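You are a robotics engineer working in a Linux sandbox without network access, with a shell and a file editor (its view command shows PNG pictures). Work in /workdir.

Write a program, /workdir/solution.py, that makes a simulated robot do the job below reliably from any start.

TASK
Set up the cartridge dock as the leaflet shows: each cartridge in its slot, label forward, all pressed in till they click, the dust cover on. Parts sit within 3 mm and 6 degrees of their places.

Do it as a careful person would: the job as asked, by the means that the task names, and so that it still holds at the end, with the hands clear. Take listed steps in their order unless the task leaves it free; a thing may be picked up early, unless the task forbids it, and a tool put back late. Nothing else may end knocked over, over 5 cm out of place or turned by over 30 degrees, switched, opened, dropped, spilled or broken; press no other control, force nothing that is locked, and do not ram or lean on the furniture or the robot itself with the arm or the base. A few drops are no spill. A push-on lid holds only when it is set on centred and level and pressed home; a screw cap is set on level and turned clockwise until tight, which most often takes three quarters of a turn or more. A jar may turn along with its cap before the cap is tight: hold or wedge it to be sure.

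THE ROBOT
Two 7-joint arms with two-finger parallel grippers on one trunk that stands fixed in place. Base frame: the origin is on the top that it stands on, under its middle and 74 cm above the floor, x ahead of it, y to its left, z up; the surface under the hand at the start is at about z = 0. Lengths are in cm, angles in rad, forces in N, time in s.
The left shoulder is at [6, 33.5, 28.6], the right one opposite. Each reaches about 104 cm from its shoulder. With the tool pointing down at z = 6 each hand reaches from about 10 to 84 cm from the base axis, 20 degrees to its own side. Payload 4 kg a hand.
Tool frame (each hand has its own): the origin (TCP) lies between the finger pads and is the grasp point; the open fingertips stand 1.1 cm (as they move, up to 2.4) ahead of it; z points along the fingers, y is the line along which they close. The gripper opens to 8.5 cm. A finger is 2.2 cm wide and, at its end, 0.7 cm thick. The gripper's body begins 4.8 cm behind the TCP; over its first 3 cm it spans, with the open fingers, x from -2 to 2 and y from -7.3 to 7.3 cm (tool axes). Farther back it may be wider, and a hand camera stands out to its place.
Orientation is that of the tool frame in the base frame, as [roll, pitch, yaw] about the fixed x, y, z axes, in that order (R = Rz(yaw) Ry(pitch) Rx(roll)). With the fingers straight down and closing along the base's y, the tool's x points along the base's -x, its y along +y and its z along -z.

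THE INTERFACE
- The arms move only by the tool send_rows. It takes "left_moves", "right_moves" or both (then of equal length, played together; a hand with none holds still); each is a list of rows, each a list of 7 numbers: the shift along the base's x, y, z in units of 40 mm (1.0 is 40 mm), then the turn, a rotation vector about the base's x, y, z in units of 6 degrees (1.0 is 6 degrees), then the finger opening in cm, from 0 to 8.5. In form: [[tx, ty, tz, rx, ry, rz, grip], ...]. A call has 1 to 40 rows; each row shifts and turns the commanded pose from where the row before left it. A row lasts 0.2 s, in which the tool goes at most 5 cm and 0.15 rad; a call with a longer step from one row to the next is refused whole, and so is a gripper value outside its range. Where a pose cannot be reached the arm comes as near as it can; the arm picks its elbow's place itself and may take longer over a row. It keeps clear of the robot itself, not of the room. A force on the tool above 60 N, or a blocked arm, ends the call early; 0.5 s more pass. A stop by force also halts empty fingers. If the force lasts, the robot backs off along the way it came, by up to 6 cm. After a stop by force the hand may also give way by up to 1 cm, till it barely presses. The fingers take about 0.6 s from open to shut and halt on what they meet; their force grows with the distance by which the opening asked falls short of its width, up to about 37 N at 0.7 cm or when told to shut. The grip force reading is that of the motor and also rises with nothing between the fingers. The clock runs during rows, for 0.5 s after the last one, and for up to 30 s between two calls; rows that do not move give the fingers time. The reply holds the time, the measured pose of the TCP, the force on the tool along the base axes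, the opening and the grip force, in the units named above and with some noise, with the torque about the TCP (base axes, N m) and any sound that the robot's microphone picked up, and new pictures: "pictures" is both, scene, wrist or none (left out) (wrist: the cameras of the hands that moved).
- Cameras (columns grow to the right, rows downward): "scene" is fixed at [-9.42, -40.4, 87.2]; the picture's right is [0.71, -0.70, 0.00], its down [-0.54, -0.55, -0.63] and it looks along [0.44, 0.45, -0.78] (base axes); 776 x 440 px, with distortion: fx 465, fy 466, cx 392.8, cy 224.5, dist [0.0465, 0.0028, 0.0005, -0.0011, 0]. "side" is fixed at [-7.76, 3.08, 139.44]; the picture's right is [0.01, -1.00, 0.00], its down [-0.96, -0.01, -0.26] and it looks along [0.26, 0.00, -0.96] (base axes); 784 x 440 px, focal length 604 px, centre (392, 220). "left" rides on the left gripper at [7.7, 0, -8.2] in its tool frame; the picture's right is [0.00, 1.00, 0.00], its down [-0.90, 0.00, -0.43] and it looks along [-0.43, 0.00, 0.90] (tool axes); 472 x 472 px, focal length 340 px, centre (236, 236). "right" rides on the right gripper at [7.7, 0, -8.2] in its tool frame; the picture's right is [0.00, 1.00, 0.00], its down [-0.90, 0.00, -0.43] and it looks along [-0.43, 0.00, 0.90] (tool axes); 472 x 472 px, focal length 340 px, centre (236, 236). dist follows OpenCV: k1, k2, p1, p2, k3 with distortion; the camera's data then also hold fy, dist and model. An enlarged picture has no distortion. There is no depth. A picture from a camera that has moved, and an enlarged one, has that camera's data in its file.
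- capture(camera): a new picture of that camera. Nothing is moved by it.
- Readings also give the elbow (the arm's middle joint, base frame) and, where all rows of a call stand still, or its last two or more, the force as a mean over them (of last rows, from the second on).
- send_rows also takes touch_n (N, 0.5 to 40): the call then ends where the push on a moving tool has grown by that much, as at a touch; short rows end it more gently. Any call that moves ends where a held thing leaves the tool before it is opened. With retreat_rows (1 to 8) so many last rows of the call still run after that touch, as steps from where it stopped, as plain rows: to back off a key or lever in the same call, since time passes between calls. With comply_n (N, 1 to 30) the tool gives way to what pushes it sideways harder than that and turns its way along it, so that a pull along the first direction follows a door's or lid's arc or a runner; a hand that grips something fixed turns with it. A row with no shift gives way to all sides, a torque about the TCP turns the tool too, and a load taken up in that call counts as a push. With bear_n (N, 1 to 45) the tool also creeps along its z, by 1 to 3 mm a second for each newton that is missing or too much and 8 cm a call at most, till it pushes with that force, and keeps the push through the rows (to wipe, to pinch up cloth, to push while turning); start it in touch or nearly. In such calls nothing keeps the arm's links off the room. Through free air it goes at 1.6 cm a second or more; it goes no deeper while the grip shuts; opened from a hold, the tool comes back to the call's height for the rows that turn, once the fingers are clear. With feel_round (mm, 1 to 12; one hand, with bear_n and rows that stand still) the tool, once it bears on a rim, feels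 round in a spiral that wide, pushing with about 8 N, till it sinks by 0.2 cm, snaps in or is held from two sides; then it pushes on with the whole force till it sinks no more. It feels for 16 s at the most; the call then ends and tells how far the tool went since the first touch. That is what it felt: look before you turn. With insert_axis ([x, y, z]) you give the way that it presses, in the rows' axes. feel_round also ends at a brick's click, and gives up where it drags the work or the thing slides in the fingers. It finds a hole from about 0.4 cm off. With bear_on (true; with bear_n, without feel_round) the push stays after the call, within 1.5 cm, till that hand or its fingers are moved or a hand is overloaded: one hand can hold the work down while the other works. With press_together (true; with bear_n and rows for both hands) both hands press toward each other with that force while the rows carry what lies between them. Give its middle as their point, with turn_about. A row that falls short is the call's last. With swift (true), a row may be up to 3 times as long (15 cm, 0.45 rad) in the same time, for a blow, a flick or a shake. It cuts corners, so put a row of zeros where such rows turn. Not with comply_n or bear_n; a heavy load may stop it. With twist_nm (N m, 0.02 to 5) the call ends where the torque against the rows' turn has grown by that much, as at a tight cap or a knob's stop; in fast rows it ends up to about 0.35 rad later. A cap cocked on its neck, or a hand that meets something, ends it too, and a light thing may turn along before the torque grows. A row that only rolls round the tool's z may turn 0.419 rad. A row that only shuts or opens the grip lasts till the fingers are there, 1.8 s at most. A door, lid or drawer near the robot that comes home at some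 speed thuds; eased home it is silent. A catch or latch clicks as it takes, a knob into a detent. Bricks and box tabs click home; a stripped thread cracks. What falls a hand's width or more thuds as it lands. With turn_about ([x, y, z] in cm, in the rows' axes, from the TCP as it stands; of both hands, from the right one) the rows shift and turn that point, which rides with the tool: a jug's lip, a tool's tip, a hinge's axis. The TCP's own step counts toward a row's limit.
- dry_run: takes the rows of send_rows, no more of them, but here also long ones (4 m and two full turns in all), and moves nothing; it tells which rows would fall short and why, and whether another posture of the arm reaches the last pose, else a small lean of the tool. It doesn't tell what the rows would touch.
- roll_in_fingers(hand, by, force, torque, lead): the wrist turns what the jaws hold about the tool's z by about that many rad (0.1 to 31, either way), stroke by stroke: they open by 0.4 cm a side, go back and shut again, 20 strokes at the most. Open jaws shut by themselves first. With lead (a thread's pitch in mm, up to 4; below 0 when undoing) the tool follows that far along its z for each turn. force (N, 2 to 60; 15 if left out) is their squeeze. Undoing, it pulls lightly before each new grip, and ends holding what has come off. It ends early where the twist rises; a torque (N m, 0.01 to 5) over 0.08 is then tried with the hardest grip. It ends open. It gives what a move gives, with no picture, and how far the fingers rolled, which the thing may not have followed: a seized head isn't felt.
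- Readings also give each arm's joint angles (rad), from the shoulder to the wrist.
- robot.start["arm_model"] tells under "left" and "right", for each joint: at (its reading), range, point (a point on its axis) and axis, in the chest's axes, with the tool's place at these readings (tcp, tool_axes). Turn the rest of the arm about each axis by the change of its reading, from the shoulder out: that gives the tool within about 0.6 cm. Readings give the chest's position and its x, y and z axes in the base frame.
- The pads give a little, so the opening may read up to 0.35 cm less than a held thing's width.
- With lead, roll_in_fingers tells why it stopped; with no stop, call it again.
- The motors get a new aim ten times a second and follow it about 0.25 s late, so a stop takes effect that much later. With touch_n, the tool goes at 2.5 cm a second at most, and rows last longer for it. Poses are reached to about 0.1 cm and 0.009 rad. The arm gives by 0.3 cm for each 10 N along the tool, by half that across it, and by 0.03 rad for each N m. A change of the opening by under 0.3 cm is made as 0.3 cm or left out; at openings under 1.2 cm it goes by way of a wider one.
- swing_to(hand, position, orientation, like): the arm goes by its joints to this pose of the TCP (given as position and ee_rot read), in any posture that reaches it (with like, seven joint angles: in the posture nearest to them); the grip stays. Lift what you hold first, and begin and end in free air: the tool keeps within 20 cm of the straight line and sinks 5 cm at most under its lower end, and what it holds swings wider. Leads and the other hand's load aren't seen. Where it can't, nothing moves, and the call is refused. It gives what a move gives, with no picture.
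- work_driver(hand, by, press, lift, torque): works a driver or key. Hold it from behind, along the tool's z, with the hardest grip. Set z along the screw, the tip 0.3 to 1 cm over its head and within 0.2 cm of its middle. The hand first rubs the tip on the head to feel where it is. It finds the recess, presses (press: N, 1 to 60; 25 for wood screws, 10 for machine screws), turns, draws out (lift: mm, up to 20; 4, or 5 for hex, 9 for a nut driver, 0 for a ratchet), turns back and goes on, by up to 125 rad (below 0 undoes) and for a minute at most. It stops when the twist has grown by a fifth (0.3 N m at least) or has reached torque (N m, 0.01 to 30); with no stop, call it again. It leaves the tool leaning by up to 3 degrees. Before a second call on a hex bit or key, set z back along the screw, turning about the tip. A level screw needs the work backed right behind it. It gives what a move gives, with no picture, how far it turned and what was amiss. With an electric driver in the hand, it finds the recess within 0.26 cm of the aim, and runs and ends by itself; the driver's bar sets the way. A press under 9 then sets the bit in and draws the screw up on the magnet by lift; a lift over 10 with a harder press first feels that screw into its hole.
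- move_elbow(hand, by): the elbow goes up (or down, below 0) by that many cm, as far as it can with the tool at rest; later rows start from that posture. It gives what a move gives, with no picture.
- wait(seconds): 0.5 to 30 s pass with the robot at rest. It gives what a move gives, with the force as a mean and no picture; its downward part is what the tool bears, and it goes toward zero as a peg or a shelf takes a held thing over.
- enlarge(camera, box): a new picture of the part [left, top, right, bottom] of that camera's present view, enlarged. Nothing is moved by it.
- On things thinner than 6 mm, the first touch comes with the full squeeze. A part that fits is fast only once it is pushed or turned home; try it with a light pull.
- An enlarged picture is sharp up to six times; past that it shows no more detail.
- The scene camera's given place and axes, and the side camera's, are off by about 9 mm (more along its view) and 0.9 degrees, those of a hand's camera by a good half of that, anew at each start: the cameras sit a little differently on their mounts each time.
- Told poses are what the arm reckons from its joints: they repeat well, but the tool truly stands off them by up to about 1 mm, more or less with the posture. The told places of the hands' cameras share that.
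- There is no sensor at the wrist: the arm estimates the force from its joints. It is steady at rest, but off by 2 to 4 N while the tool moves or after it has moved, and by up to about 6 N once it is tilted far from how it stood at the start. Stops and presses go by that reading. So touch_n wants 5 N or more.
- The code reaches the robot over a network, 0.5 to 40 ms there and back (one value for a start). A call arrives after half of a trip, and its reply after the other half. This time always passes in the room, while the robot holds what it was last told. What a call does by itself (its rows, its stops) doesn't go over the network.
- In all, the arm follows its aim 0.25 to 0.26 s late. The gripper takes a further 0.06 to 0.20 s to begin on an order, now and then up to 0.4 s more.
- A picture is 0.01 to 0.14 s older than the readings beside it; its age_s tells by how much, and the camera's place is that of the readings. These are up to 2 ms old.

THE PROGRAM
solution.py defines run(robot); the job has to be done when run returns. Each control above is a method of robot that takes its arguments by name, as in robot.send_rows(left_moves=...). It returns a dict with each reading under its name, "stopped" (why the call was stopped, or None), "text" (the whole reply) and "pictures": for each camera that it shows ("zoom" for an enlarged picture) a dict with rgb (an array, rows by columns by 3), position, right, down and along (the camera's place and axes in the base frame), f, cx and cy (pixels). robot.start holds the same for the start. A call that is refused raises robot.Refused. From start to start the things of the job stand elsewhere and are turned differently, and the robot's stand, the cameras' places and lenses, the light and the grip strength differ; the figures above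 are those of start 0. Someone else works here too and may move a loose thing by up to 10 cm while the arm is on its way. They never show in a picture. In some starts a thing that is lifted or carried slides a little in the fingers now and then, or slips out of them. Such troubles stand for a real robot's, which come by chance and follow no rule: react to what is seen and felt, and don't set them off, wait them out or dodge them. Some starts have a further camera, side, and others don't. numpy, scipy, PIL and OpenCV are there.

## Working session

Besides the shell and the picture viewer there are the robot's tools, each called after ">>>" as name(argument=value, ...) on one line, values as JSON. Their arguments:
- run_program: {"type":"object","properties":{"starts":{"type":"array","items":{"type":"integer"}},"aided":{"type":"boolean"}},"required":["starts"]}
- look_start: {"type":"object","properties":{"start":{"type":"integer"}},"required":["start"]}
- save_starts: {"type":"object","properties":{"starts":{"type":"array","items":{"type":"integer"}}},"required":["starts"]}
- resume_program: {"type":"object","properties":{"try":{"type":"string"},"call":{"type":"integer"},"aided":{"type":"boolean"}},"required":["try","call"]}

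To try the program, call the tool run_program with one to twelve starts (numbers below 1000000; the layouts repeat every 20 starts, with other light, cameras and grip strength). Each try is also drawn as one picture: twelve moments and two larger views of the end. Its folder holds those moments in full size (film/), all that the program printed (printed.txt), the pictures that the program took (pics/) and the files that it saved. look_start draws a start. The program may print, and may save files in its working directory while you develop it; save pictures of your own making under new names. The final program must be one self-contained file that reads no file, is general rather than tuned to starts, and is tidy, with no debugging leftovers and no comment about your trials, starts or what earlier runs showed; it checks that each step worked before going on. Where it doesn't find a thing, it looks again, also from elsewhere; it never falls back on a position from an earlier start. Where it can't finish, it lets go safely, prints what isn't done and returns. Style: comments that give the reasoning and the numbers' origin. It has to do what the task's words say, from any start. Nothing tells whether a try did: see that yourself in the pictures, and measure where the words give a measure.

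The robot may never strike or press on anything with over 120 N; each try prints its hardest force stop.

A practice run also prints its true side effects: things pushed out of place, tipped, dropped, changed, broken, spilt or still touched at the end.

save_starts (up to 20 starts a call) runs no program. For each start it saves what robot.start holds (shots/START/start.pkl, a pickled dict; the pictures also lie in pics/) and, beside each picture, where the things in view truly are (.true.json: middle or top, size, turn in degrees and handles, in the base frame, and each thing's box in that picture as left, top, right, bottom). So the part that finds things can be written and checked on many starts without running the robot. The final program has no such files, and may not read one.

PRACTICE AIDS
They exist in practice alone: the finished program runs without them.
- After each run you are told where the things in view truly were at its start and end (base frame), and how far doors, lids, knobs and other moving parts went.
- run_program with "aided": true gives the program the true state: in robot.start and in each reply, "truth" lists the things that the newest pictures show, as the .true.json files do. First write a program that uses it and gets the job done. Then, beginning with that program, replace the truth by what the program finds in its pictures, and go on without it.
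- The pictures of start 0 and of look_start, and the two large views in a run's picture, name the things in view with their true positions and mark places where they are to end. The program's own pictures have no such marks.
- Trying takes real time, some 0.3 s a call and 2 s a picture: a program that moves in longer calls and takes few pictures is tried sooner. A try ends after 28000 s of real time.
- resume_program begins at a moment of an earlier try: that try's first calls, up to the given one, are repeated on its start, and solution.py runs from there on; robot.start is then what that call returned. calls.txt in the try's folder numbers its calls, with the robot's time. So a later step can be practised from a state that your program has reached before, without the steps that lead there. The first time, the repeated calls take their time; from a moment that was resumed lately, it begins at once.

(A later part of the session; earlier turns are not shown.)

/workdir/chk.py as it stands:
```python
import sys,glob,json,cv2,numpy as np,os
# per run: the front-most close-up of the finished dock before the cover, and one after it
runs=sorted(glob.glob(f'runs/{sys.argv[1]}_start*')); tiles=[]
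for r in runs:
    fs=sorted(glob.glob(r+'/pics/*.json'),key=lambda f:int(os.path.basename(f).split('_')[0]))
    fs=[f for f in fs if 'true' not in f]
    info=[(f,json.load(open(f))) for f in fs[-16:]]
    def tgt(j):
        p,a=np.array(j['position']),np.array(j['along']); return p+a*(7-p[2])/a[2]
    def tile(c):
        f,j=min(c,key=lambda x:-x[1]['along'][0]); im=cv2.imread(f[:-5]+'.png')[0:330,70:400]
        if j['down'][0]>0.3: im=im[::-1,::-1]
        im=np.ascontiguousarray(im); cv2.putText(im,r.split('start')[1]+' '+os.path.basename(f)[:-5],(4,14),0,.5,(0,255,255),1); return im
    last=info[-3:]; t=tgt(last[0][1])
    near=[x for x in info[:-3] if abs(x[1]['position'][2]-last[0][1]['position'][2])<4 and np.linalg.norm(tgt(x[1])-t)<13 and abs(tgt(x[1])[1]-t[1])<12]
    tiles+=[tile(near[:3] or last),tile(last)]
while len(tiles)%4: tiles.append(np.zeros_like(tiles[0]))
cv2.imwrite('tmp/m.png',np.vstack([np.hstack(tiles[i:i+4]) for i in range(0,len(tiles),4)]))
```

>>> run_program(starts=[915400,915401,915402,915403,915404,915405,915406,915407,915408,915409])

```text
start 915400: the program ran to its end; ended at 1002 s after 590 calls; force stops 0; side effects: none; picture: runs/040_start915400/film.png
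truly, at the start (base frame, cm): dust cover middle [39.8, 39.5, 4.3], turned -153.0 degrees; purple design cartridge middle [23.7, 35.4, 1.7], turned 174.0 degrees; yellow design cartridge middle [34.9, -14.0, 1.7], turned -32.0 degrees; green design cartridge middle [28.4, 23.4, 1.7], turned 159.0 degrees; red design cartridge middle [25.2, -20.5, 1.7], turned 2.0 degrees; blue design cartridge middle [12.3, 18.7, 0.8], turned 128.0 degrees; orange design cartridge middle [17.3, -1.6, 1.7], turned 158.0 degrees; link stick middle [22.0, 8.0, 3.2], turned -90.0 degrees; selector knob middle [20.1, -30.5, 0.9], turned -14.0 degrees; cartridge dock middle [36.0, 8.0, 3.2], turned -90.0 degrees; blue project board middle [32.5, 8.0, 1.0], turned -90.0 degrees; dock leaflet middle [60.1, 8.3, 13.3], turned -90.0 degrees
truly, at the end (base frame, cm): dust cover middle [35.9, 10.3, 7.7], turned -90.0 degrees; purple design cartridge middle [38.3, 15.8, 5.7], turned -90.0 degrees; yellow design cartridge middle [38.3, 10.4, 5.7], turned -90.0 degrees; green design cartridge middle [38.3, 5.0, 5.7], turned -90.0 degrees; red design cartridge middle [33.7, 15.8, 5.7], turned -90.0 degrees; blue design cartridge middle [33.7, 10.4, 5.7], turned -90.0 degrees; orange design cartridge middle [33.7, 5.0, 5.7], turned -90.0 degrees; link stick middle [39.0, -1.4, 5.2], turned -90.0 degrees; selector knob middle [33.2, -1.4, 5.3], turned -5.0 degrees
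The dock is set up.

start 915401: the program ran to its end; ended at 1237 s after 695 calls; force stops 0; side effects: none; picture: runs/040_start915401/film.png
truly, at the start (base frame, cm): dust cover middle [44.0, 34.6, 4.3], turned -80.0 degrees; purple design cartridge middle [18.0, -6.5, 1.7], turned -177.0 degrees; yellow design cartridge middle [28.2, -23.4, 1.7], turned 93.0 degrees; green design cartridge middle [27.2, 25.0, 3.7], turned -167.0 degrees; red design cartridge middle [13.8, 15.5, 1.1], turned 93.0 degrees; blue design cartridge middle [24.1, -0.2, 1.7], turned -58.0 degrees; orange design cartridge middle [13.7, -21.1, 1.2], turned 121.0 degrees; link stick middle [22.0, 3.0, 3.2], turned -90.0 degrees; selector knob middle [17.8, -33.9, 0.9], turned -131.0 degrees; cartridge dock middle [36.0, 3.0, 3.2], turned -90.0 degrees; blue project board middle [32.5, 3.0, 1.0], turned -90.0 degrees; dock leaflet middle [60.2, 1.0, 13.3], turned -90.0 degrees
truly, at the end (base frame, cm): dust cover middle [35.9, 5.5, 7.7], turned -90.0 degrees; purple design cartridge middle [38.3, 10.8, 5.7], turned -90.0 degrees; yellow design cartridge middle [38.3, 5.4, 5.7], turned -90.0 degrees; green design cartridge middle [38.3, 0.0, 5.7], turned -90.0 degrees; red design cartridge middle [33.7, 10.8, 5.7], turned -90.0 degrees; blue design cartridge middle [33.7, 5.4, 5.7], turned -89.0 degrees; orange design cartridge middle [33.7, 0.0, 5.7], turned -90.0 degrees; link stick middle [39.0, -6.4, 5.2], turned -90.0 degrees; selector knob middle [33.2, -6.4, 5.3], turned -106.0 degrees
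Setback: the yellow cartridge slipped out of the right hand.
Setback: the green cartridge slipped out of the right hand.
Setback: the orange cartridge slipped out of the left hand.
The dock is set up.

start 915402: the program ran to its end; ended at 1112 s after 633 calls; force stops 0; side effects: none; picture: runs/040_start915402/film.png
truly, at the start (base frame, cm): dust cover middle [41.0, 30.5, 4.3], turned -90.0 degrees; purple design cartridge middle [26.4, 34.8, 1.7], turned -95.0 degrees; yellow design cartridge middle [27.3, -17.5, 1.7], turned 111.0 degrees; green design cartridge middle [50.1, 35.1, 1.3], turned -88.0 degrees; red design cartridge middle [18.3, 14.5, 1.7], turned 180.0 degrees; blue design cartridge middle [23.5, 28.7, 3.7], turned 152.0 degrees; orange design cartridge middle [19.3, 5.0, 1.7], turned -93.0 degrees; link stick middle [22.0, 8.0, 3.2], turned -90.0 degrees; selector knob middle [19.2, -25.8, 1.5], turned -141.0 degrees; dock leaflet middle [59.5, 8.0, 13.3], turned -90.0 degrees; cartridge dock middle [36.0, 8.0, 3.2], turned -90.0 degrees; blue project board middle [32.5, 8.0, 1.0], turned -90.0 degrees
truly, at the end (base frame, cm): dust cover middle [36.0, 10.4, 7.7], turned -90.0 degrees; purple design cartridge middle [38.3, 15.8, 5.7], turned -90.0 degrees; yellow design cartridge middle [38.3, 10.4, 5.7], turned -90.0 degrees; green design cartridge middle [38.3, 5.0, 5.7], turned -90.0 degrees; red design cartridge middle [33.6, 15.8, 5.7], turned -90.0 degrees; blue design cartridge middle [33.7, 10.4, 5.7], turned -90.0 degrees; orange design cartridge middle [33.7, 5.1, 5.7], turned -90.0 degrees; link stick middle [39.0, -1.4, 5.2], turned -90.0 degrees; selector knob middle [33.2, -1.4, 5.3],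 turned 172.0 degrees
Setback: the knob slipped out of the left hand.
The dock is set up.

start 915403: the program ran to its end; ended at 1133 s after 666 calls; force stops 0; side effects: none; picture: runs/040_start915403/film.png
truly, at the start (base frame, cm): dust cover middle [47.2, 38.7, 4.0], turned 158.0 degrees; purple design cartridge middle [14.0, 19.3, 1.2], turned -45.0 degrees; yellow design cartridge middle [30.8, -20.8, 1.7], turned -142.0 degrees; green design cartridge middle [30.8, 34.5, 1.7], turned -51.0 degrees; red design cartridge middle [15.1, 0.4, 1.4], turned -100.0 degrees; blue design cartridge middle [26.9, 23.9, 1.7], turned -111.0 degrees; orange design cartridge middle [17.1, 11.7, 1.7], turned -13.0 degrees; link stick middle [22.0, 8.0, 3.2], turned -90.0 degrees; selector knob middle [20.6, -29.9, 0.9], turned 102.0 degrees; cartridge dock middle [36.0, 8.0, 3.2], turned -90.0 degrees; dock leaflet middle [59.9, 7.9, 13.3], turned -89.0 degrees; blue project board middle [32.5, 8.0, 1.0], turned -90.0 degrees
truly, at the end (base frame, cm): dust cover middle [35.9, 10.4, 7.7], turned 90.0 degrees; purple design cartridge middle [38.3, 15.8, 5.7], turned -91.0 degrees; yellow design cartridge middle [38.3, 10.4, 5.7], turned -90.0 degrees; green design cartridge middle [38.3, 5.0, 5.7], turned -90.0 degrees; red design cartridge middle [33.7, 15.8, 5.7], turned -90.0 degrees; blue design cartridge middle [33.7, 10.4, 5.7], turned -90.0 degrees; orange design cartridge middle [33.7, 5.0, 5.7], turned -90.0 degrees; link stick middle [39.0, -1.4, 5.2], turned -90.0 degrees; selector knob middle [33.2, -1.4, 5.3], turned 102.0 degrees
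Setback: the right hand met something 2.6 cm before its goal.
The dock is set up.

start 915404: the program ran to its end; ended at 1117 s after 634 calls; force stops 0; side effects: none; picture: runs/040_start915404/film.png
truly, at the start (base frame, cm): dust cover middle [41.0, 20.5, 4.3], turned -90.0 degrees; purple design cartridge middle [23.3, 24.3, 1.7], turned 105.0 degrees; yellow design cartridge middle [34.5, -31.1, 1.7], turned -76.0 degrees; green design cartridge middle [30.2, 24.4, 1.7], turned 165.0 degrees; red design cartridge middle [18.0, -23.3, 1.7], turned 150.0 degrees; blue design cartridge middle [21.6, 19.1, 3.7], turned -172.0 degrees; orange design cartridge middle [18.5, -3.1, 1.7], turned -179.0 degrees; link stick middle [22.0, -2.0, 3.2], turned -90.0 degrees; selector knob middle [17.5, -33.3, 1.8], turned 83.0 degrees; dock leaflet middle [59.9, 2.5, 13.3], turned -89.0 degrees; cartridge dock middle [36.0, -2.0, 3.2], turned -90.0 degrees; blue project board middle [32.5, -2.0, 1.0], turned -90.0 degrees
truly, at the end (base frame, cm): dust cover middle [35.9, 0.4, 7.7], turned -90.0 degrees; purple design cartridge middle [38.2, 5.8, 5.7], turned -90.0 degrees; yellow design cartridge middle [38.2, 0.5, 5.8], turned -89.0 degrees; green design cartridge middle [38.3, -5.0, 5.7], turned -90.0 degrees; red design cartridge middle [33.6, 5.8, 5.7], turned -90.0 degrees; blue design cartridge middle [33.6, 0.4, 5.7], turned -89.0 degrees; orange design cartridge middle [33.7, -5.0, 5.7], turned -90.0 degrees; link stick middle [39.0, -11.4, 5.2], turned -90.0 degrees; selector knob middle [33.2, -11.4, 5.3], turned 103.0 degrees
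Setback: the yellow cartridge slipped out of the right hand.
Setback: the dust cover is not where it was.
The dock is set up.

start 915405: the program ran to its end; ended at 963 s after 569 calls; force stops 0; side effects: none; picture: runs/040_start915405/film.png
truly, at the start (base frame, cm): dust cover middle [41.0, 30.5, 4.3], turned -90.0 degrees; purple design cartridge middle [26.2, 16.7, 1.7], turned 166.0 degrees; yellow design cartridge middle [27.5, -2.1, 1.7], turned 0.0 degrees; green design cartridge middle [31.4, 37.3, 1.7], turned 129.0 degrees; red design cartridge middle [18.4, 20.8, 1.7], turned -81.0 degrees; blue design cartridge middle [23.7, 30.0, 1.7], turned -91.0 degrees; orange design cartridge middle [12.8, 7.8, 0.8], turned 86.0 degrees; link stick middle [22.0, 8.0, 3.2], turned -90.0 degrees; selector knob middle [11.7, -21.2, 0.9], turned 52.0 degrees; cartridge dock middle [36.0, 8.0, 3.2], turned -90.0 degrees; blue project board middle [32.5, 8.0, 1.0], turned -90.0 degrees; dock leaflet middle [60.1, 6.9, 13.3], turned -91.0 degrees
truly, at the end (base frame, cm): dust cover middle [35.9, 10.3, 7.7], turned -90.0 degrees; purple design cartridge middle [38.2, 15.8, 5.7], turned -91.0 degrees; yellow design cartridge middle [38.3, 10.4, 5.7], turned -90.0 degrees; green design cartridge middle [38.3, 5.1, 5.7], turned -90.0 degrees; red design cartridge middle [33.6, 15.8, 5.7], turned -90.0 degrees; blue design cartridge middle [33.7, 10.4, 5.7], turned -90.0 degrees; orange design cartridge middle [33.7, 5.0, 5.7], turned -90.0 degrees; link stick middle [39.0, -1.4, 5.2], turned -90.0 degrees; selector knob middle [33.2, -1.4, 5.3], turned 69.0 degrees
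The dock is set up.

start 915406: the program ran to its end; ended at 1123 s after 638 calls; force stops 0; side effects: none; picture: runs/040_start915406/film.png
truly, at the start (base frame, cm): dust cover middle [34.3, 39.2, 4.3], turned -9.0 degrees; purple design cartridge middle [15.9, 18.4, 1.6], turned -122.0 degrees; yellow design cartridge middle [38.9, -14.0, 1.7], turned -75.0 degrees; green design cartridge middle [26.9, 24.3, 1.7], turned 39.0 degrees; red design cartridge middle [25.3, 18.7, 3.7], turned -95.0 degrees; blue design cartridge middle [27.0, 8.4, 1.7], turned 83.0 degrees; orange design cartridge middle [25.2, -24.5, 1.7], turned 161.0 degrees; link stick middle [22.0, 8.0, 3.2], turned -90.0 degrees; selector knob middle [10.7, -19.2, 0.9], turned 16.0 degrees; dock leaflet middle [59.5, 8.0, 13.3], turned -90.0 degrees; cartridge dock middle [36.0, 8.0, 3.2], turned -90.0 degrees; blue project board middle [32.5, 8.0, 1.0], turned -90.0 degrees
truly, at the end (base frame, cm): dust cover middle [36.0, 10.3, 7.7], turned -90.0 degrees; purple design cartridge middle [38.2, 15.8, 5.7], turned -90.0 degrees; yellow design cartridge middle [38.3, 10.4, 5.7], turned -89.0 degrees; green design cartridge middle [38.3, 5.0, 5.7], turned -90.0 degrees; red design cartridge middle [33.6, 15.8, 5.7], turned -90.0 degrees; blue design cartridge middle [33.7, 10.4, 5.7], turned -90.0 degrees; orange design cartridge middle [33.7, 5.0, 5.7], turned -90.0 degrees; link stick middle [39.0, -1.4, 5.2], turned -90.0 degrees; selector knob middle [33.2, -1.4, 5.3], turned 43.0 degrees
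Setback: the orange cartridge slipped out of the left hand.
Setback: the orange cartridge slipped out of the right hand.
The dock is set up.

start 915407: the program ran to its end; ended at 1005 s after 563 calls; force stops 0; side effects: none; picture: runs/040_start915407/film.png
truly, at the start (base frame, cm): dust cover middle [43.0, 39.7, 4.3], turned 74.0 degrees; purple design cartridge middle [18.7, 30.9, 1.7], turned -94.0 degrees; yellow design cartridge middle [33.8, -16.6, 1.7], turned 39.0 degrees; green design cartridge middle [28.4, 31.8, 1.7], turned 93.0 degrees; red design cartridge middle [18.9, -16.3, 1.7], turned 110.0 degrees; blue design cartridge middle [14.8, 20.8, 1.3], turned 59.0 degrees; orange design cartridge middle [24.4, 22.4, 3.7], turned 38.0 degrees; link stick middle [22.0, 8.0, 3.2], turned -90.0 degrees; selector knob middle [16.7, -26.1, 1.4], turned 26.0 degrees; dock leaflet middle [59.5, 8.0, 13.3], turned -90.0 degrees; cartridge dock middle [36.0, 8.0, 3.2], turned -90.0 degrees; blue project board middle [32.5, 8.0, 1.0], turned -90.0 degrees
truly, at the end (base frame, cm): dust cover middle [36.0, 10.3, 7.7], turned 90.0 degrees; purple design cartridge middle [38.3, 15.8, 5.7], turned -90.0 degrees; yellow design cartridge middle [38.3, 10.4, 5.7], turned -90.0 degrees; green design cartridge middle [38.3, 5.1, 5.8], turned -91.0 degrees; red design cartridge middle [33.7, 15.8, 5.7], turned -90.0 degrees; blue design cartridge middle [33.7, 10.4, 5.7], turned -90.0 degrees; orange design cartridge middle [33.7, 5.0, 5.7], turned -90.0 degrees; link stick middle [39.0, -1.4, 5.2], turned -90.0 degrees; selector knob middle [33.2, -1.4, 5.3], turned 28.0 degrees
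The dock is set up.

start 915408: the program ran to its end; ended at 1056 s after 584 calls; force stops 0; side effects: none; picture: runs/040_start915408/film.png
truly, at the start (base frame, cm): dust cover middle [40.0, 30.5, 4.3], turned -81.0 degrees; purple design cartridge middle [20.6, -10.1, 3.7], turned 150.0 degrees; yellow design cartridge middle [26.1, -19.5, 1.7], turned 173.0 degrees; green design cartridge middle [30.5, 23.0, 3.7], turned 0.0 degrees; red design cartridge middle [26.0, -2.5, 1.7], turned 176.0 degrees; blue design cartridge middle [20.3, 26.1, 1.7], turned 119.0 degrees; orange design cartridge middle [13.2, 0.9, 0.8], turned -175.0 degrees; link stick middle [22.0, 3.0, 3.2], turned -90.0 degrees; selector knob middle [21.8, -30.9, 1.4], turned 146.0 degrees; dock leaflet middle [59.5, 3.0, 13.3], turned -90.0 degrees; cartridge dock middle [36.0, 3.0, 3.2], turned -90.0 degrees; blue project board middle [32.5, 3.0, 1.0], turned -90.0 degrees
truly, at the end (base frame, cm): dust cover middle [35.9, 5.5, 7.7], turned -90.0 degrees; purple design cartridge middle [38.2, 10.9, 5.7], turned -90.0 degrees; yellow design cartridge middle [38.2, 5.5, 5.7], turned -90.0 degrees; green design cartridge middle [38.3, 0.1, 5.7], turned -90.0 degrees; red design cartridge middle [33.6, 10.8, 5.7], turned -89.0 degrees; blue design cartridge middle [33.6, 5.4, 5.7], turned -90.0 degrees; orange design cartridge middle [33.7, 0.1, 5.7], turned -90.0 degrees; link stick middle [39.0, -6.3, 5.2], turned -90.0 degrees; selector knob middle [33.2, -6.4, 5.3], turned 156.0 degrees
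Setback: the blue cartridge is not where it was.
The dock is set up.

start 915409: the program ran to its end; ended at 1179 s after 643 calls; force stops 0; side effects: none; picture: runs/040_start915409/film.png
truly, at the start (base frame, cm): dust cover middle [30.6, 37.8, 4.3], turned -166.0 degrees; purple design cartridge middle [14.9, 7.1, 1.3], turned 134.0 degrees; yellow design cartridge middle [29.8, -18.3, 1.7], turned 162.0 degrees; green design cartridge middle [49.3, 36.2, 1.5], turned -126.0 degrees; red design cartridge middle [18.3, -4.9, 1.7], turned 0.0 degrees; blue design cartridge middle [16.3, 19.1, 1.7], turned -114.0 degrees; orange design cartridge middle [12.1, -16.6, 0.8], turned 125.0 degrees; link stick middle [22.0, 8.0, 3.2], turned -90.0 degrees; selector knob middle [18.3, -25.7, 1.5], turned 2.0 degrees; cartridge dock middle [36.0, 8.0, 3.2], turned -90.0 degrees; dock leaflet middle [59.5, 8.0, 13.3], turned -90.0 degrees; blue project board middle [32.5, 8.0, 1.0], turned -90.0 degrees
truly, at the end (base frame, cm): dust cover middle [35.9, 10.5, 7.7], turned 90.0 degrees; purple design cartridge middle [38.3, 15.8, 5.7], turned -90.0 degrees; yellow design cartridge middle [38.3, 10.4, 5.7], turned -90.0 degrees; green design cartridge middle [38.3, 5.0, 5.7], turned -90.0 degrees; red design cartridge middle [33.7, 15.8, 5.7], turned -90.0 degrees; blue design cartridge middle [33.7, 10.5, 5.7], turned -90.0 degrees; orange design cartridge middle [33.7, 5.0, 5.7], turned -90.0 degrees; link stick middle [39.0, -1.4, 5.2], turned -90.0 degrees; selector knob middle [33.2, -1.4, 5.3], turned -18.0 degrees
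Setback: the dust cover is not in its place.
The dock is set up.
```

```bash
cd /workdir && cmp solution.py final_040.py && echo same && export OMP_NUM_THREADS=1 OPENBLAS_NUM_THREADS=1 && python chk.py 040 2>&1 | tail -60; wc solution.py
```

```text
same
  2144  15009 117244 solution.py
```

View /workdir/tmp/m.png

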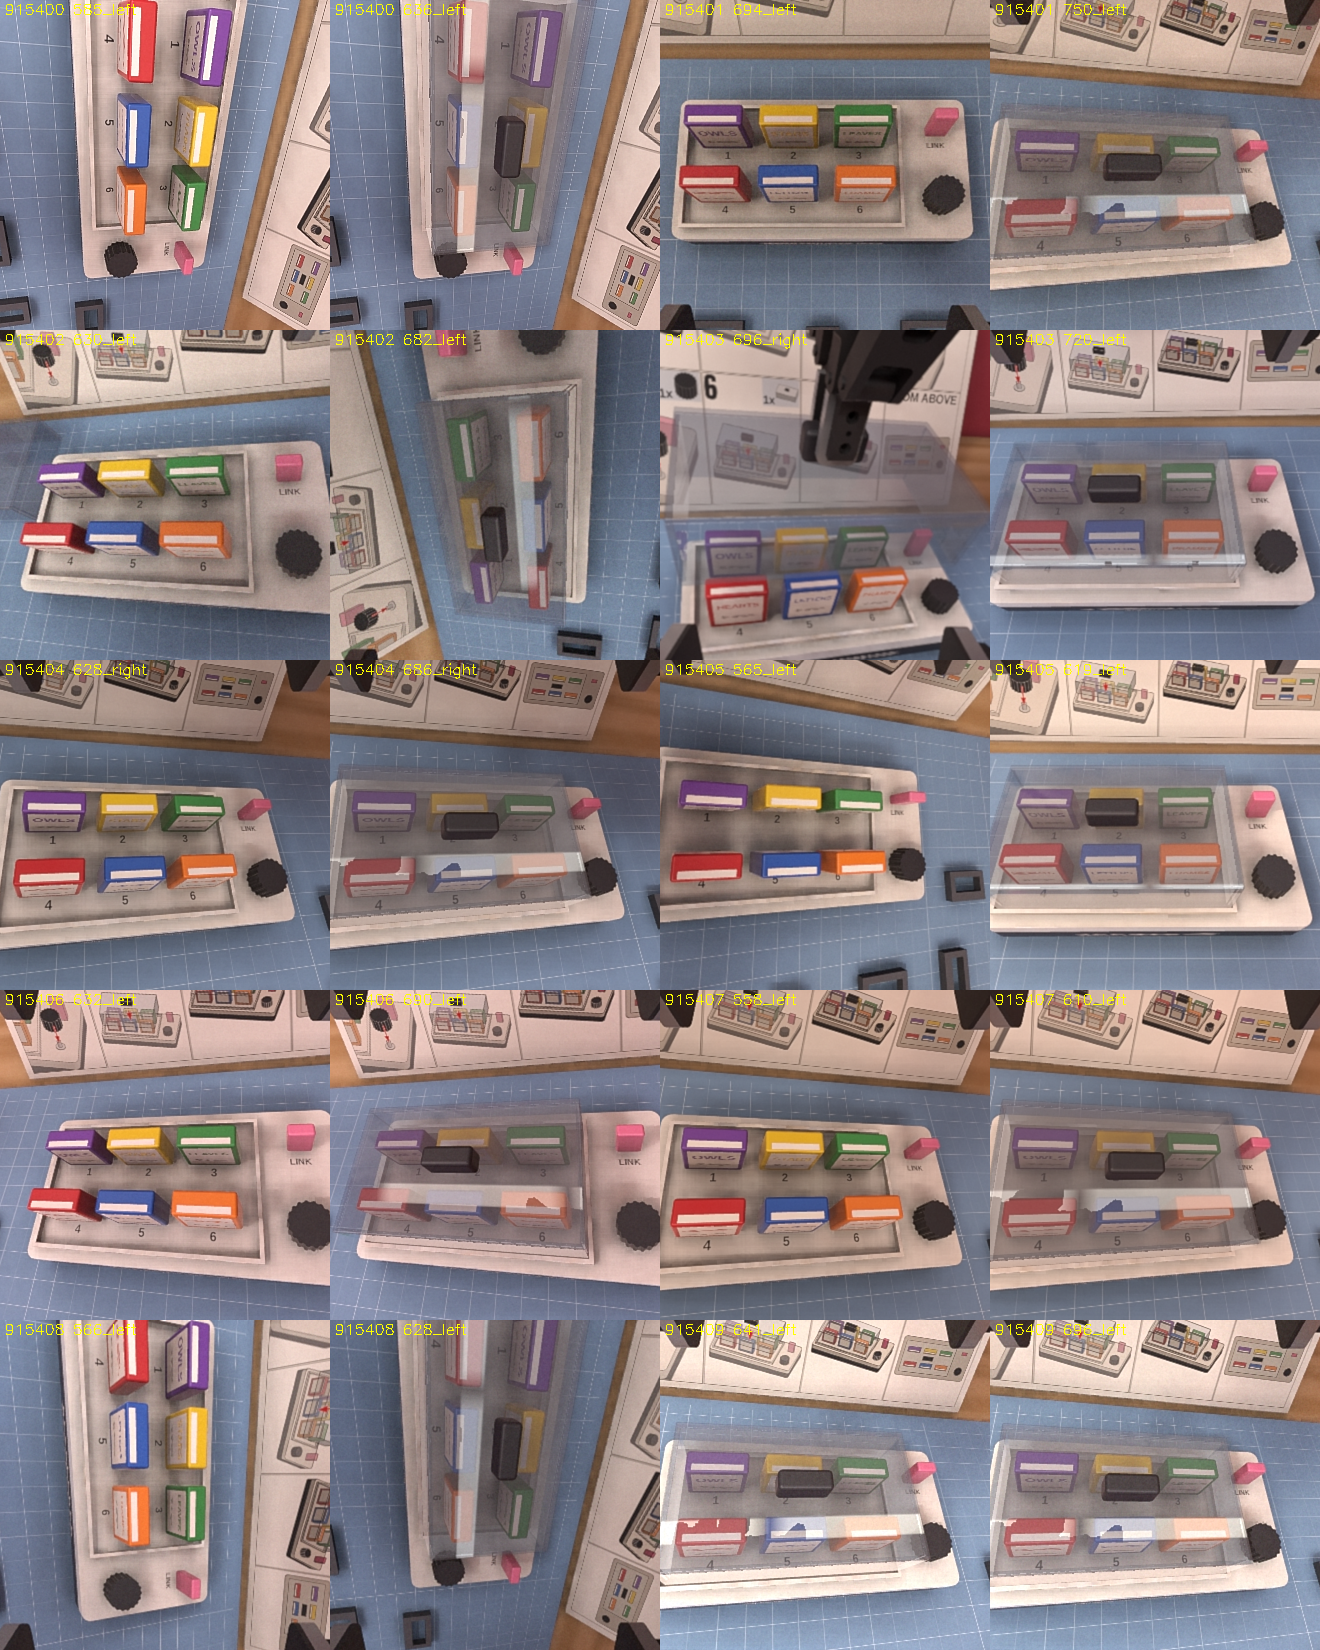

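```bash
cd /workdir && cat runs/040_start915403/printed.txt; ls runs/040_start915403; cat runs/040_start915403/calls.txt | cut -c1-220 | head -120
```

```text
Setback: the right hand met something 2.6 cm before its goal.
The dock is set up.
calls.txt
film
film.png
pics
printed.txt
solution.py
1 3.5 s swing_to
2 6.5 s swing_to
3 7.5 s wait
4 7.5 s capture
5 11.0 s swing_to
6 12.1 s wait
7 12.1 s capture
8 14.3 s swing_to
9 15.3 s wait
10 15.4 s capture
11 18.0 s swing_to
12 19.0 s wait
13 19.0 s capture
14 21.8 s swing_to
15 24.4 s swing_to
16 25.4 s wait
17 25.4 s capture
18 28.9 s swing_to
19 29.9 s wait
20 29.9 s capture
21 32.2 s swing_to
22 33.2 s wait
23 33.2 s capture
24 35.8 s swing_to
25 36.9 s wait
26 36.9 s capture
27 39.8 s swing_to
28 40.8 s wait
29 40.8 s capture
30 44.1 s swing_to
31 45.1 s wait
32 45.1 s capture
33 49.3 s swing_to
34 53.3 s swing_to
35 54.4 s wait
36 54.4 s capture
37 57.9 s swing_to
38 60.6 s swing_to
39 64.1 s swing_to
40 65.1 s wait
41 65.2 s capture
42 67.8 s swing_to
43 68.8 s wait
44 68.8 s capture
45 71.7 s swing_to
46 74.4 s swing_to
47 75.4 s wait
48 75.5 s capture
49 101.0 s swing_to
50 102.0 s wait
51 102.1 s capture
52 104.7 s swing_to
53 105.8 s wait
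54 105.8 s capture
55 108.3 s swing_to
56 111.6 s swing_to
57 112.6 s wait
58 112.7 s capture
59 121.5 s swing_to
60 125.1 s swing_to
61 128.7 s swing_to
62 133.1 s swing_to
63 137.2 s swing_to
64 139.2 s swing_to
65 140.5 s send_rows
66 141.6 s wait
67 141.6 s capture
68 144.1 s send_rows
69 145.1 s wait
70 145.1 s capture
71 146.0 s send_rows
72 147.7 s send_rows
73 149.3 s send_rows
74 150.8 s send_rows
75 152.1 s send_rows
76 153.9 s swing_to
77 155.3 s swing_to
78 156.7 s swing_to
79 158.0 s swing_to
80 159.4 s swing_to
81 160.7 s swing_to
82 163.3 s swing_to
83 165.8 s swing_to
84 166.9 s send_rows
85 168.0 s wait
86 168.0 s capture
87 170.5 s send_rows
88 171.6 s wait
89 171.6 s capture
90 172.6 s send_rows
91 174.3 s send_rows
92 175.6 s send_rows
93 176.8 s send_rows
94 178.5 s send_rows
95 180.9 s swing_to
96 182.8 s swing_to
97 184.1 s swing_to
98 185.4 s swing_to
99 186.7 s swing_to
100 187.9 s swing_to
101 189.2 s swing_to
102 193.6 s swing_to
103 194.9 s send_rows
104 195.9 s wait
105 195.9 s capture
106 200.1 s swing_to
107 201.2 s wait
108 201.2 s capture
109 202.0 s send_rows
110 204.6 s send_rows
111 205.7 s send_rows
112 207.9 s send_rows
113 211.5 s send_rows
114 212.8 s send_rows
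115 214.6 s send_rows
116 217.4 s swing_to
117 220.4 s swing_to
118 221.5 s wait
119 221.5 s capture
120 224.3 s swing_to
```

```bash
cd /workdir && grep -n "met something" solution.py; ls runs/040_start915403/film; ls runs/040_start915403/pics | grep -v json | tr '\n' ' '; echo; wc -l runs/040_start915403/calls.txt; ls src; ls
```

```text
554:            raise Setback(f"the {arm.name} hand met something {distance:.1f} cm before its goal")
00_0s.png
01_36s.png
02_74s.png
03_145s.png
04_205s.png
05_285s.png
06_356s.png
07_500s.png
08_689s.png
09_850s.png
10_995s.png
11_1133s.png
000_left.png 000_right.png 000_scene.png 000_side.png 005_left.png 009_left.png 012_left.png 016_left.png 021_right.png 025_right.png 028_right.png 032_right.png 035_right.png 039_right.png 045_right.png 051_left.png 055_left.png 060_left.png 064_left.png 067_left.png 072_left.png 084_right.png 088_right.png 106_left.png 109_left.png 128_right.png 131_left.png 144_right.png 147_right.png 151_right.png 157_left.png 160_left.png 174_right.png 178_right.png 198_left.png 203_right.png 216_left.png 220_left.png 223_left.png 227_left.png 231_left.png 248_right.png 251_right.png 272_left.png 276_left.png 279_left.png 282_left.png 285_left.png 288_left.png 292_left.png 295_left.png 298_left.png 301_left.png 304_left.png 307_left.png 315_right.png 318_right.png 336_left.png 339_left.png 354_right.png 358_left.png 370_left.png 373_left.png 376_left.png 380_left.png 384_left.png 397_right.png 400_right.png 419_left.png 423_right.png 436_left.png 439_left.png 442_left.png 450_right.png 453_right.png 470_left.png 473_left.png 488_right.png 492_left.png 504_left.png 507_left.png 510_left.png 516_right.png 519_right.png 535_left.png 538_left.png 555_right.png 562_right.png 566_left.png 579_left.png 582_left.png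 585_left.png 591_right.png 594_right.png 604_right.png 616_right.png 619_right.png 622_right.png 629_left.png 632_left.png 644_left.png 655_left.png 658_left.png 661_left.png 665_left.png 669_left.png 672_left.png 676_left.png 679_left.png 696_right.png 703_left.png 714_left.png 717_left.png 720_left.png 
666 runs/040_start915403/calls.txt
00_head.py
10_geom.py
20_kin.py
30_body.py
40_arms.py
45_things.py
50_views.py
55_fit.py
60_scene.py
70_looks.py
80_plans.py
90_work.py
c1.py
c2.py
c3.py
c4.py
c5.py
c6.py
c7.py
cal.py
cal0.pkl
cal2.py
chk.py
col.py
col2.py
col3.py
col4.py
coll.py
d1.py
d10.py
d11.py
d12.py
d13.py
d14.py
d15.py
d16.py
d17.py
d2.py
d20.py
d21.py
d22.py
d23.py
d24.py
d25.py
d26.py
d27.py
d28.py
d29.py
d3.py
d30.py
d31.py
d32.py
d33.py
d34.py
d4.py
d5.py
d6.py
d7.py
d8.py
d9.py
data.pkl
dbg.py
dev.py
drops.py
e1.py
e10.py
e2.py
e3.py
e4.py
e5.py
e6.py
e7.py
e8.py
e9.py
ed.py
ex.py
exp2.py
exp3.py
exp4.py
exphead.py
explib.py
fake.py
final_029.py
final_033.py
final_039.py
final_040.py
g1.py
g2.py
k.py
kc.py
kd.py
kf.py
kg.py
kh.py
ki.py
kj.py
kold.py
kt.py
lg.sh
lib0.py
m1.py
m2.py
m3.py
m4.py
mc.py
meas.py
mf.py
mg.py
mg2.py
mk.sh
mkscenes.py
mn.py
model0.py
mont.py
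pics
reg.py
rp.py
runs
shots
solution.py
src
start0
stickset.py
sw.py
sw2.py
t1.py
t2.py
t3.py
t4.py
t5.py
t6.py
t7.py
tmp
tv.sh
y1.py
y2.py
y3.py
y4.py
```

View /workdir/runs/040_start915403/film.png

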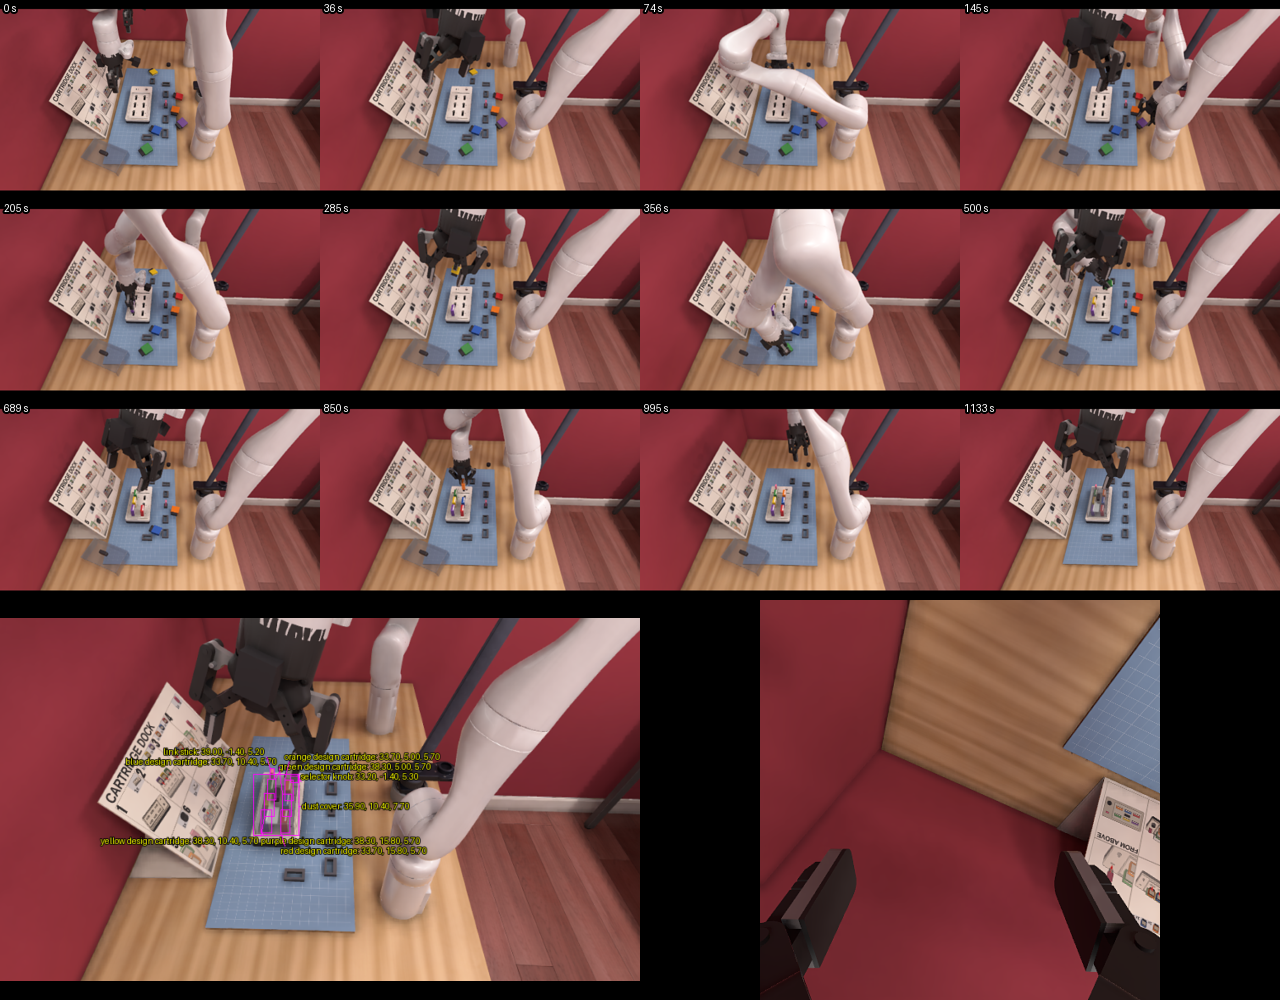

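```bash
cd /workdir && sed -n 500,600p solution.py; sed -n 520,666p runs/040_start915403/calls.txt | awk '{printf "%s:%s:%s  ", $1,$2,$4} END {print ""}'
```

```text
        return min(found, key=cost, default=None)

    def travel(self, arm, goal):
        """Goes by the joints to a posture, if there is a clear way. Tells whether it got there."""
        stops = self.route(arm, goal)
        return stops is not None and all(self.swing_leg(arm, a, b) for a, b in itertools.pairwise(stops))

    def swing(self, arm, goal):
        if not self.travel(arm, goal):
            raise Setback(f"the {arm.name} arm finds no clear way")

    def swing_leg(self, arm, a, b):
        """One straight piece of a way by the joints. Tells whether the robot went along with it."""
        if np.abs(b - a).max() < 0.004:
            return True
        tools = arm.chain.forward(np.linspace(a, b, 9))[0]
        path = tools[:, :3, 3]
        # swing_to allows 20 cm of bulge and 5 cm of sag; well within that it goes straight by the joints.
        if (np.linalg.norm(path - np.linspace(path[0], path[-1], 9), axis=1).max() < 14
                and path[:, 2].min() > path[[0, -1], 2].min() - 3.5):
            try:
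                reply = self.call("swing_to", hand=arm.name, position=path[-1].tolist(), like=b.tolist(),
                                  orientation=Rot.from_matrix(tools[-1, :3, :3]).as_euler("xyz").tolist())
                return self.arrived(arm, tools[-1], reply)
            except Refusal:     # it wants a wide berth round a load; short pieces of the way can go by rows
                if np.abs(b - a).max() < 0.2:
                    return self.arrived(arm, tools[-1], self.rows(arm, tools[-1]))
        return self.swing_leg(arm, a, (a + b) / 2) and self.swing_leg(arm, (a + b) / 2, b)

    def rest(self, arm):
        if np.abs(arm.q - self.rest_posture(arm)).max() > 0.3:
            self.swing(arm, self.rest_posture(arm))

    def rows(self, arm, goal=None, opening=None, step=2.0, still=0, **options):
        """A straight move at step cm a row, then some still rows; gives the robot's reply."""
        goal = arm.tool if goal is None else goal
        arm.opening = arm.opening if opening is None else float(np.clip(opening, 0, 8.5))
        way = goal[:3, 3] - arm.tool[:3, 3]
        spin = np.degrees(Rot.from_matrix(goal[:3, :3] @ arm.tool[:3, :3].T).as_rotvec())
        count = int(min(np.ceil(max(np.linalg.norm(way) / step, np.linalg.norm(spin) / 5) - 1e-3), 40 - still))
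        # A row counts shifts in units of 4 cm and turns in units of 6 degrees.
        moves = [[*(way / count / 4).tolist(), *(spin / count / 6).tolist(), arm.opening] for _ in range(count)]
        moves += [[0, 0, 0, 0, 0, 0, arm.opening]] * max(still, 1 - count)
        return self.call("send_rows", **{f"{arm.name}_moves": moves}, **options)

    def line(self, arm, goal, step=2.0, **options):
        """A straight move that has to arrive."""
        if not self.arrived(arm, goal, self.rows(arm, goal, step=step, **options)):
            raise Setback(f"the {arm.name} hand fell short of its goal")

    @staticmethod
    def arrived(arm, goal, reply):
        distance, angle = apart(arm.tool, goal)
        if reply["stopped"] and distance > 0.45:
            raise Setback(f"the {arm.name} hand met something {distance:.1f} cm before its goal")
        return distance < 0.7 and angle < 4

    def fingers(self, arm, opening):
        if abs(opening - arm.opening) > 0.01:
            self.rows(arm, opening=opening, still=2)


# ----------------------------------------------------------------------------- the things of the job
# All sizes were measured in enlarged hand-camera pictures and by closing the fingers on the parts.
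class Solid:
    """A convex piece of a thing, in one material: a box with rounded edges, or a cylinder round z."""

    def __init__(self, centre, size, tone, bevel=0.0, cylinder=False):
        self.tone, self.size, self.cylinder = tone, np.array(size, float), cylinder
        self.box = shift(centre), self.size
        if cylinder:
            vertices = [(*p, z) for p in circle(32) * size[0] / 2 for z in (-size[2] / 2, size[2] / 2)]
        else:
            signs, inner = corners((0, 0, 0), 2), corners((0, 0, 0), self.size - 2 * np.asarray(bevel))
            outwards = unit(list(itertools.product((0, 1), repeat=3))[1:])
            vertices = (inner[:, None] + signs[:, None] * outwards * bevel).reshape(-1, 3)
        self.vertices = np.unique(np.round(vertices, 4), axis=0) + centre
        # Spots on the surface, about half a centimetre apart; each normal is as long as its spot's area.
        spots, normals = [], []
        for axis, sign in itertools.product(range(3), (-1, 1)):
            counts = np.clip(np.round(self.size / 0.5), 1, 12).astype(int)
            counts[axis] = 1
            face = (np.indices(counts).reshape(3, -1).T + 0.5) / counts - 0.5
            face[:, axis] = sign / 2
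            spots.append(face * self.size)
            normals += [sign * np.eye(3)[axis] * np.delete(self.size, axis).prod() / len(face)] * len(face)
        spots, normals = np.vstack(spots), np.array(normals)
        if cylinder:
            spots[:, :2] = unit(spots[:, :2]) * np.abs(spots[:, :2]).max(axis=1, keepdims=True)
            side = normals[:, 2] == 0
            normals[side, :2] = unit(spots[side, :2]) * np.linalg.norm(normals[side], axis=1, keepdims=True)
        wanted = np.linalg.norm(normals, axis=1) > 0
        self.spots, self.normals = spots[wanted] + centre, normals[wanted]
        # Each face reaches to the middle of the rounding at its edges.
        self.faces = [(normal, corners(centre, self.size - 0.6 * np.asarray(bevel))[corners((0, 0, 0), 2) @ normal > 0])
                      for normal in (X, -X, Y, -Y, Z, -Z)]
        if cylinder:
            self.faces = [(normal, self.vertices[(self.vertices - centre) @ normal > 0]) for normal in (Z, -Z)]


QUARTER_TURNS = [pose(R) for R in Rot.create_group("O").as_matrix().round()]
520:891.1:send_rows  521:892.3:send_rows  522:896.1:send_rows  523:897.3:send_rows  524:899.0:send_rows  525:900.7:swing_to  526:902.2:send_rows  527:903.2:wait  528:903.3:capture  529:905.9:swing_to  530:907.0:wait  531:907.0:capture  532:910.0:swing_to  533:911.1:wait  534:911.1:capture  535:917.1:swing_to  536:919.9:swing_to  537:922.6:swing_to  538:924.1:send_rows  539:925.1:wait  540:925.2:capture  541:927.6:send_rows  542:928.6:wait  543:928.6:capture  544:929.5:send_rows  545:931.2:send_rows  546:932.8:send_rows  547:934.3:send_rows  548:935.6:send_rows  549:936.9:swing_to  550:938.0:swing_to  551:939.1:swing_to  552:940.1:wait  553:940.2:capture  554:941.0:send_rows  555:943.6:send_rows  556:944.7:send_rows  557:947.2:send_rows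  558:950.6:send_rows  559:951.9:send_rows  560:953.7:send_rows  561:955.6:swing_to  562:957.0:send_rows  563:958.0:wait  564:958.0:capture  565:960.9:swing_to  566:961.9:wait  567:962.0:capture  568:966.5:swing_to  569:967.6:wait  570:967.6:capture  571:991.9:swing_to  572:995.3:swing_to  573:997.4:swing_to  574:998.7:send_rows  575:999.7:wait  576:999.8:capture  577:1002.1:send_rows  578:1003.1:wait  579:1003.2:capture  580:1004.0:send_rows  581:1005.9:send_rows  582:1007.2:send_rows  583:1008.8:send_rows  584:1010.1:send_rows  585:1011.6:swing_to  586:1012.8:swing_to  587:1013.9:swing_to  588:1015.1:swing_to  589:1016.3:swing_to  590:1017.3:wait  591:1017.3:capture  592:1018.2:send_rows  593:1020.9:send_rows  594:1022.0:send_rows  595:1024.8:send_rows  596:1027.3:send_rows  597:1029.0:send_rows  598:1030.8:send_rows  599:1032.9:swing_to  600:1034.2:send_rows  601:1035.2:wait  602:1035.3:capture  603:1038.8:swing_to  604:1039.9:wait  605:1039.9:capture  606:1044.3:swing_to  607:1045.4:wait  608:1045.4:capture  609:1048.1:swing_to  610:1049.2:wait  611:1049.2:capture  612:1050.9:swing_to  613:1052.6:swing_to  614:1053.6:wait  615:1053.6:capture  616:1056.6:swing_to  617:1057.6:wait  618:1057.7:capture  619:1064.1:swing_to  620:1065.7:send_rows  621:1066.7:wait  622:1066.7:capture  623:1069.2:send_rows  624:1070.2:wait  625:1070.2:capture  626:1071.0:send_rows  627:1072.8:send_rows  628:1074.3:send_rows  629:1075.8:send_rows  630:1077.2:send_rows  631:1078.4:swing_to  632:1079.6:swing_to  633:1080.7:swing_to  634:1082.0:swing_to  635:1083.1:swing_to  636:1088.5:swing_to  637:1089.8:swing_to  638:1091.1:swing_to  639:1092.3:swing_to  640:1093.6:swing_to  641:1094.7:wait  642:1094.7:capture  643:1096.8:swing_to  644:1098.3:swing_to  645:1100.9:swing_to  646:1104.0:swing_to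  647:1105.0:wait  648:1105.0:capture  649:1105.8:send_rows  650:1108.7:send_rows  651:1109.8:send_rows  652:1112.0:send_rows  653:1113.8:send_rows  654:1114.9:send_rows  655:1116.6:send_rows  656:1118.4:swing_to  657:1120.0:send_rows  658:1121.0:wait  659:1121.0:capture  660:1123.8:swing_to  661:1124.8:wait  662:1124.9:capture  663:1127.8:swing_to  664:1128.8:wait  665:1128.9:capture  666:1132.6:swing_to  
```

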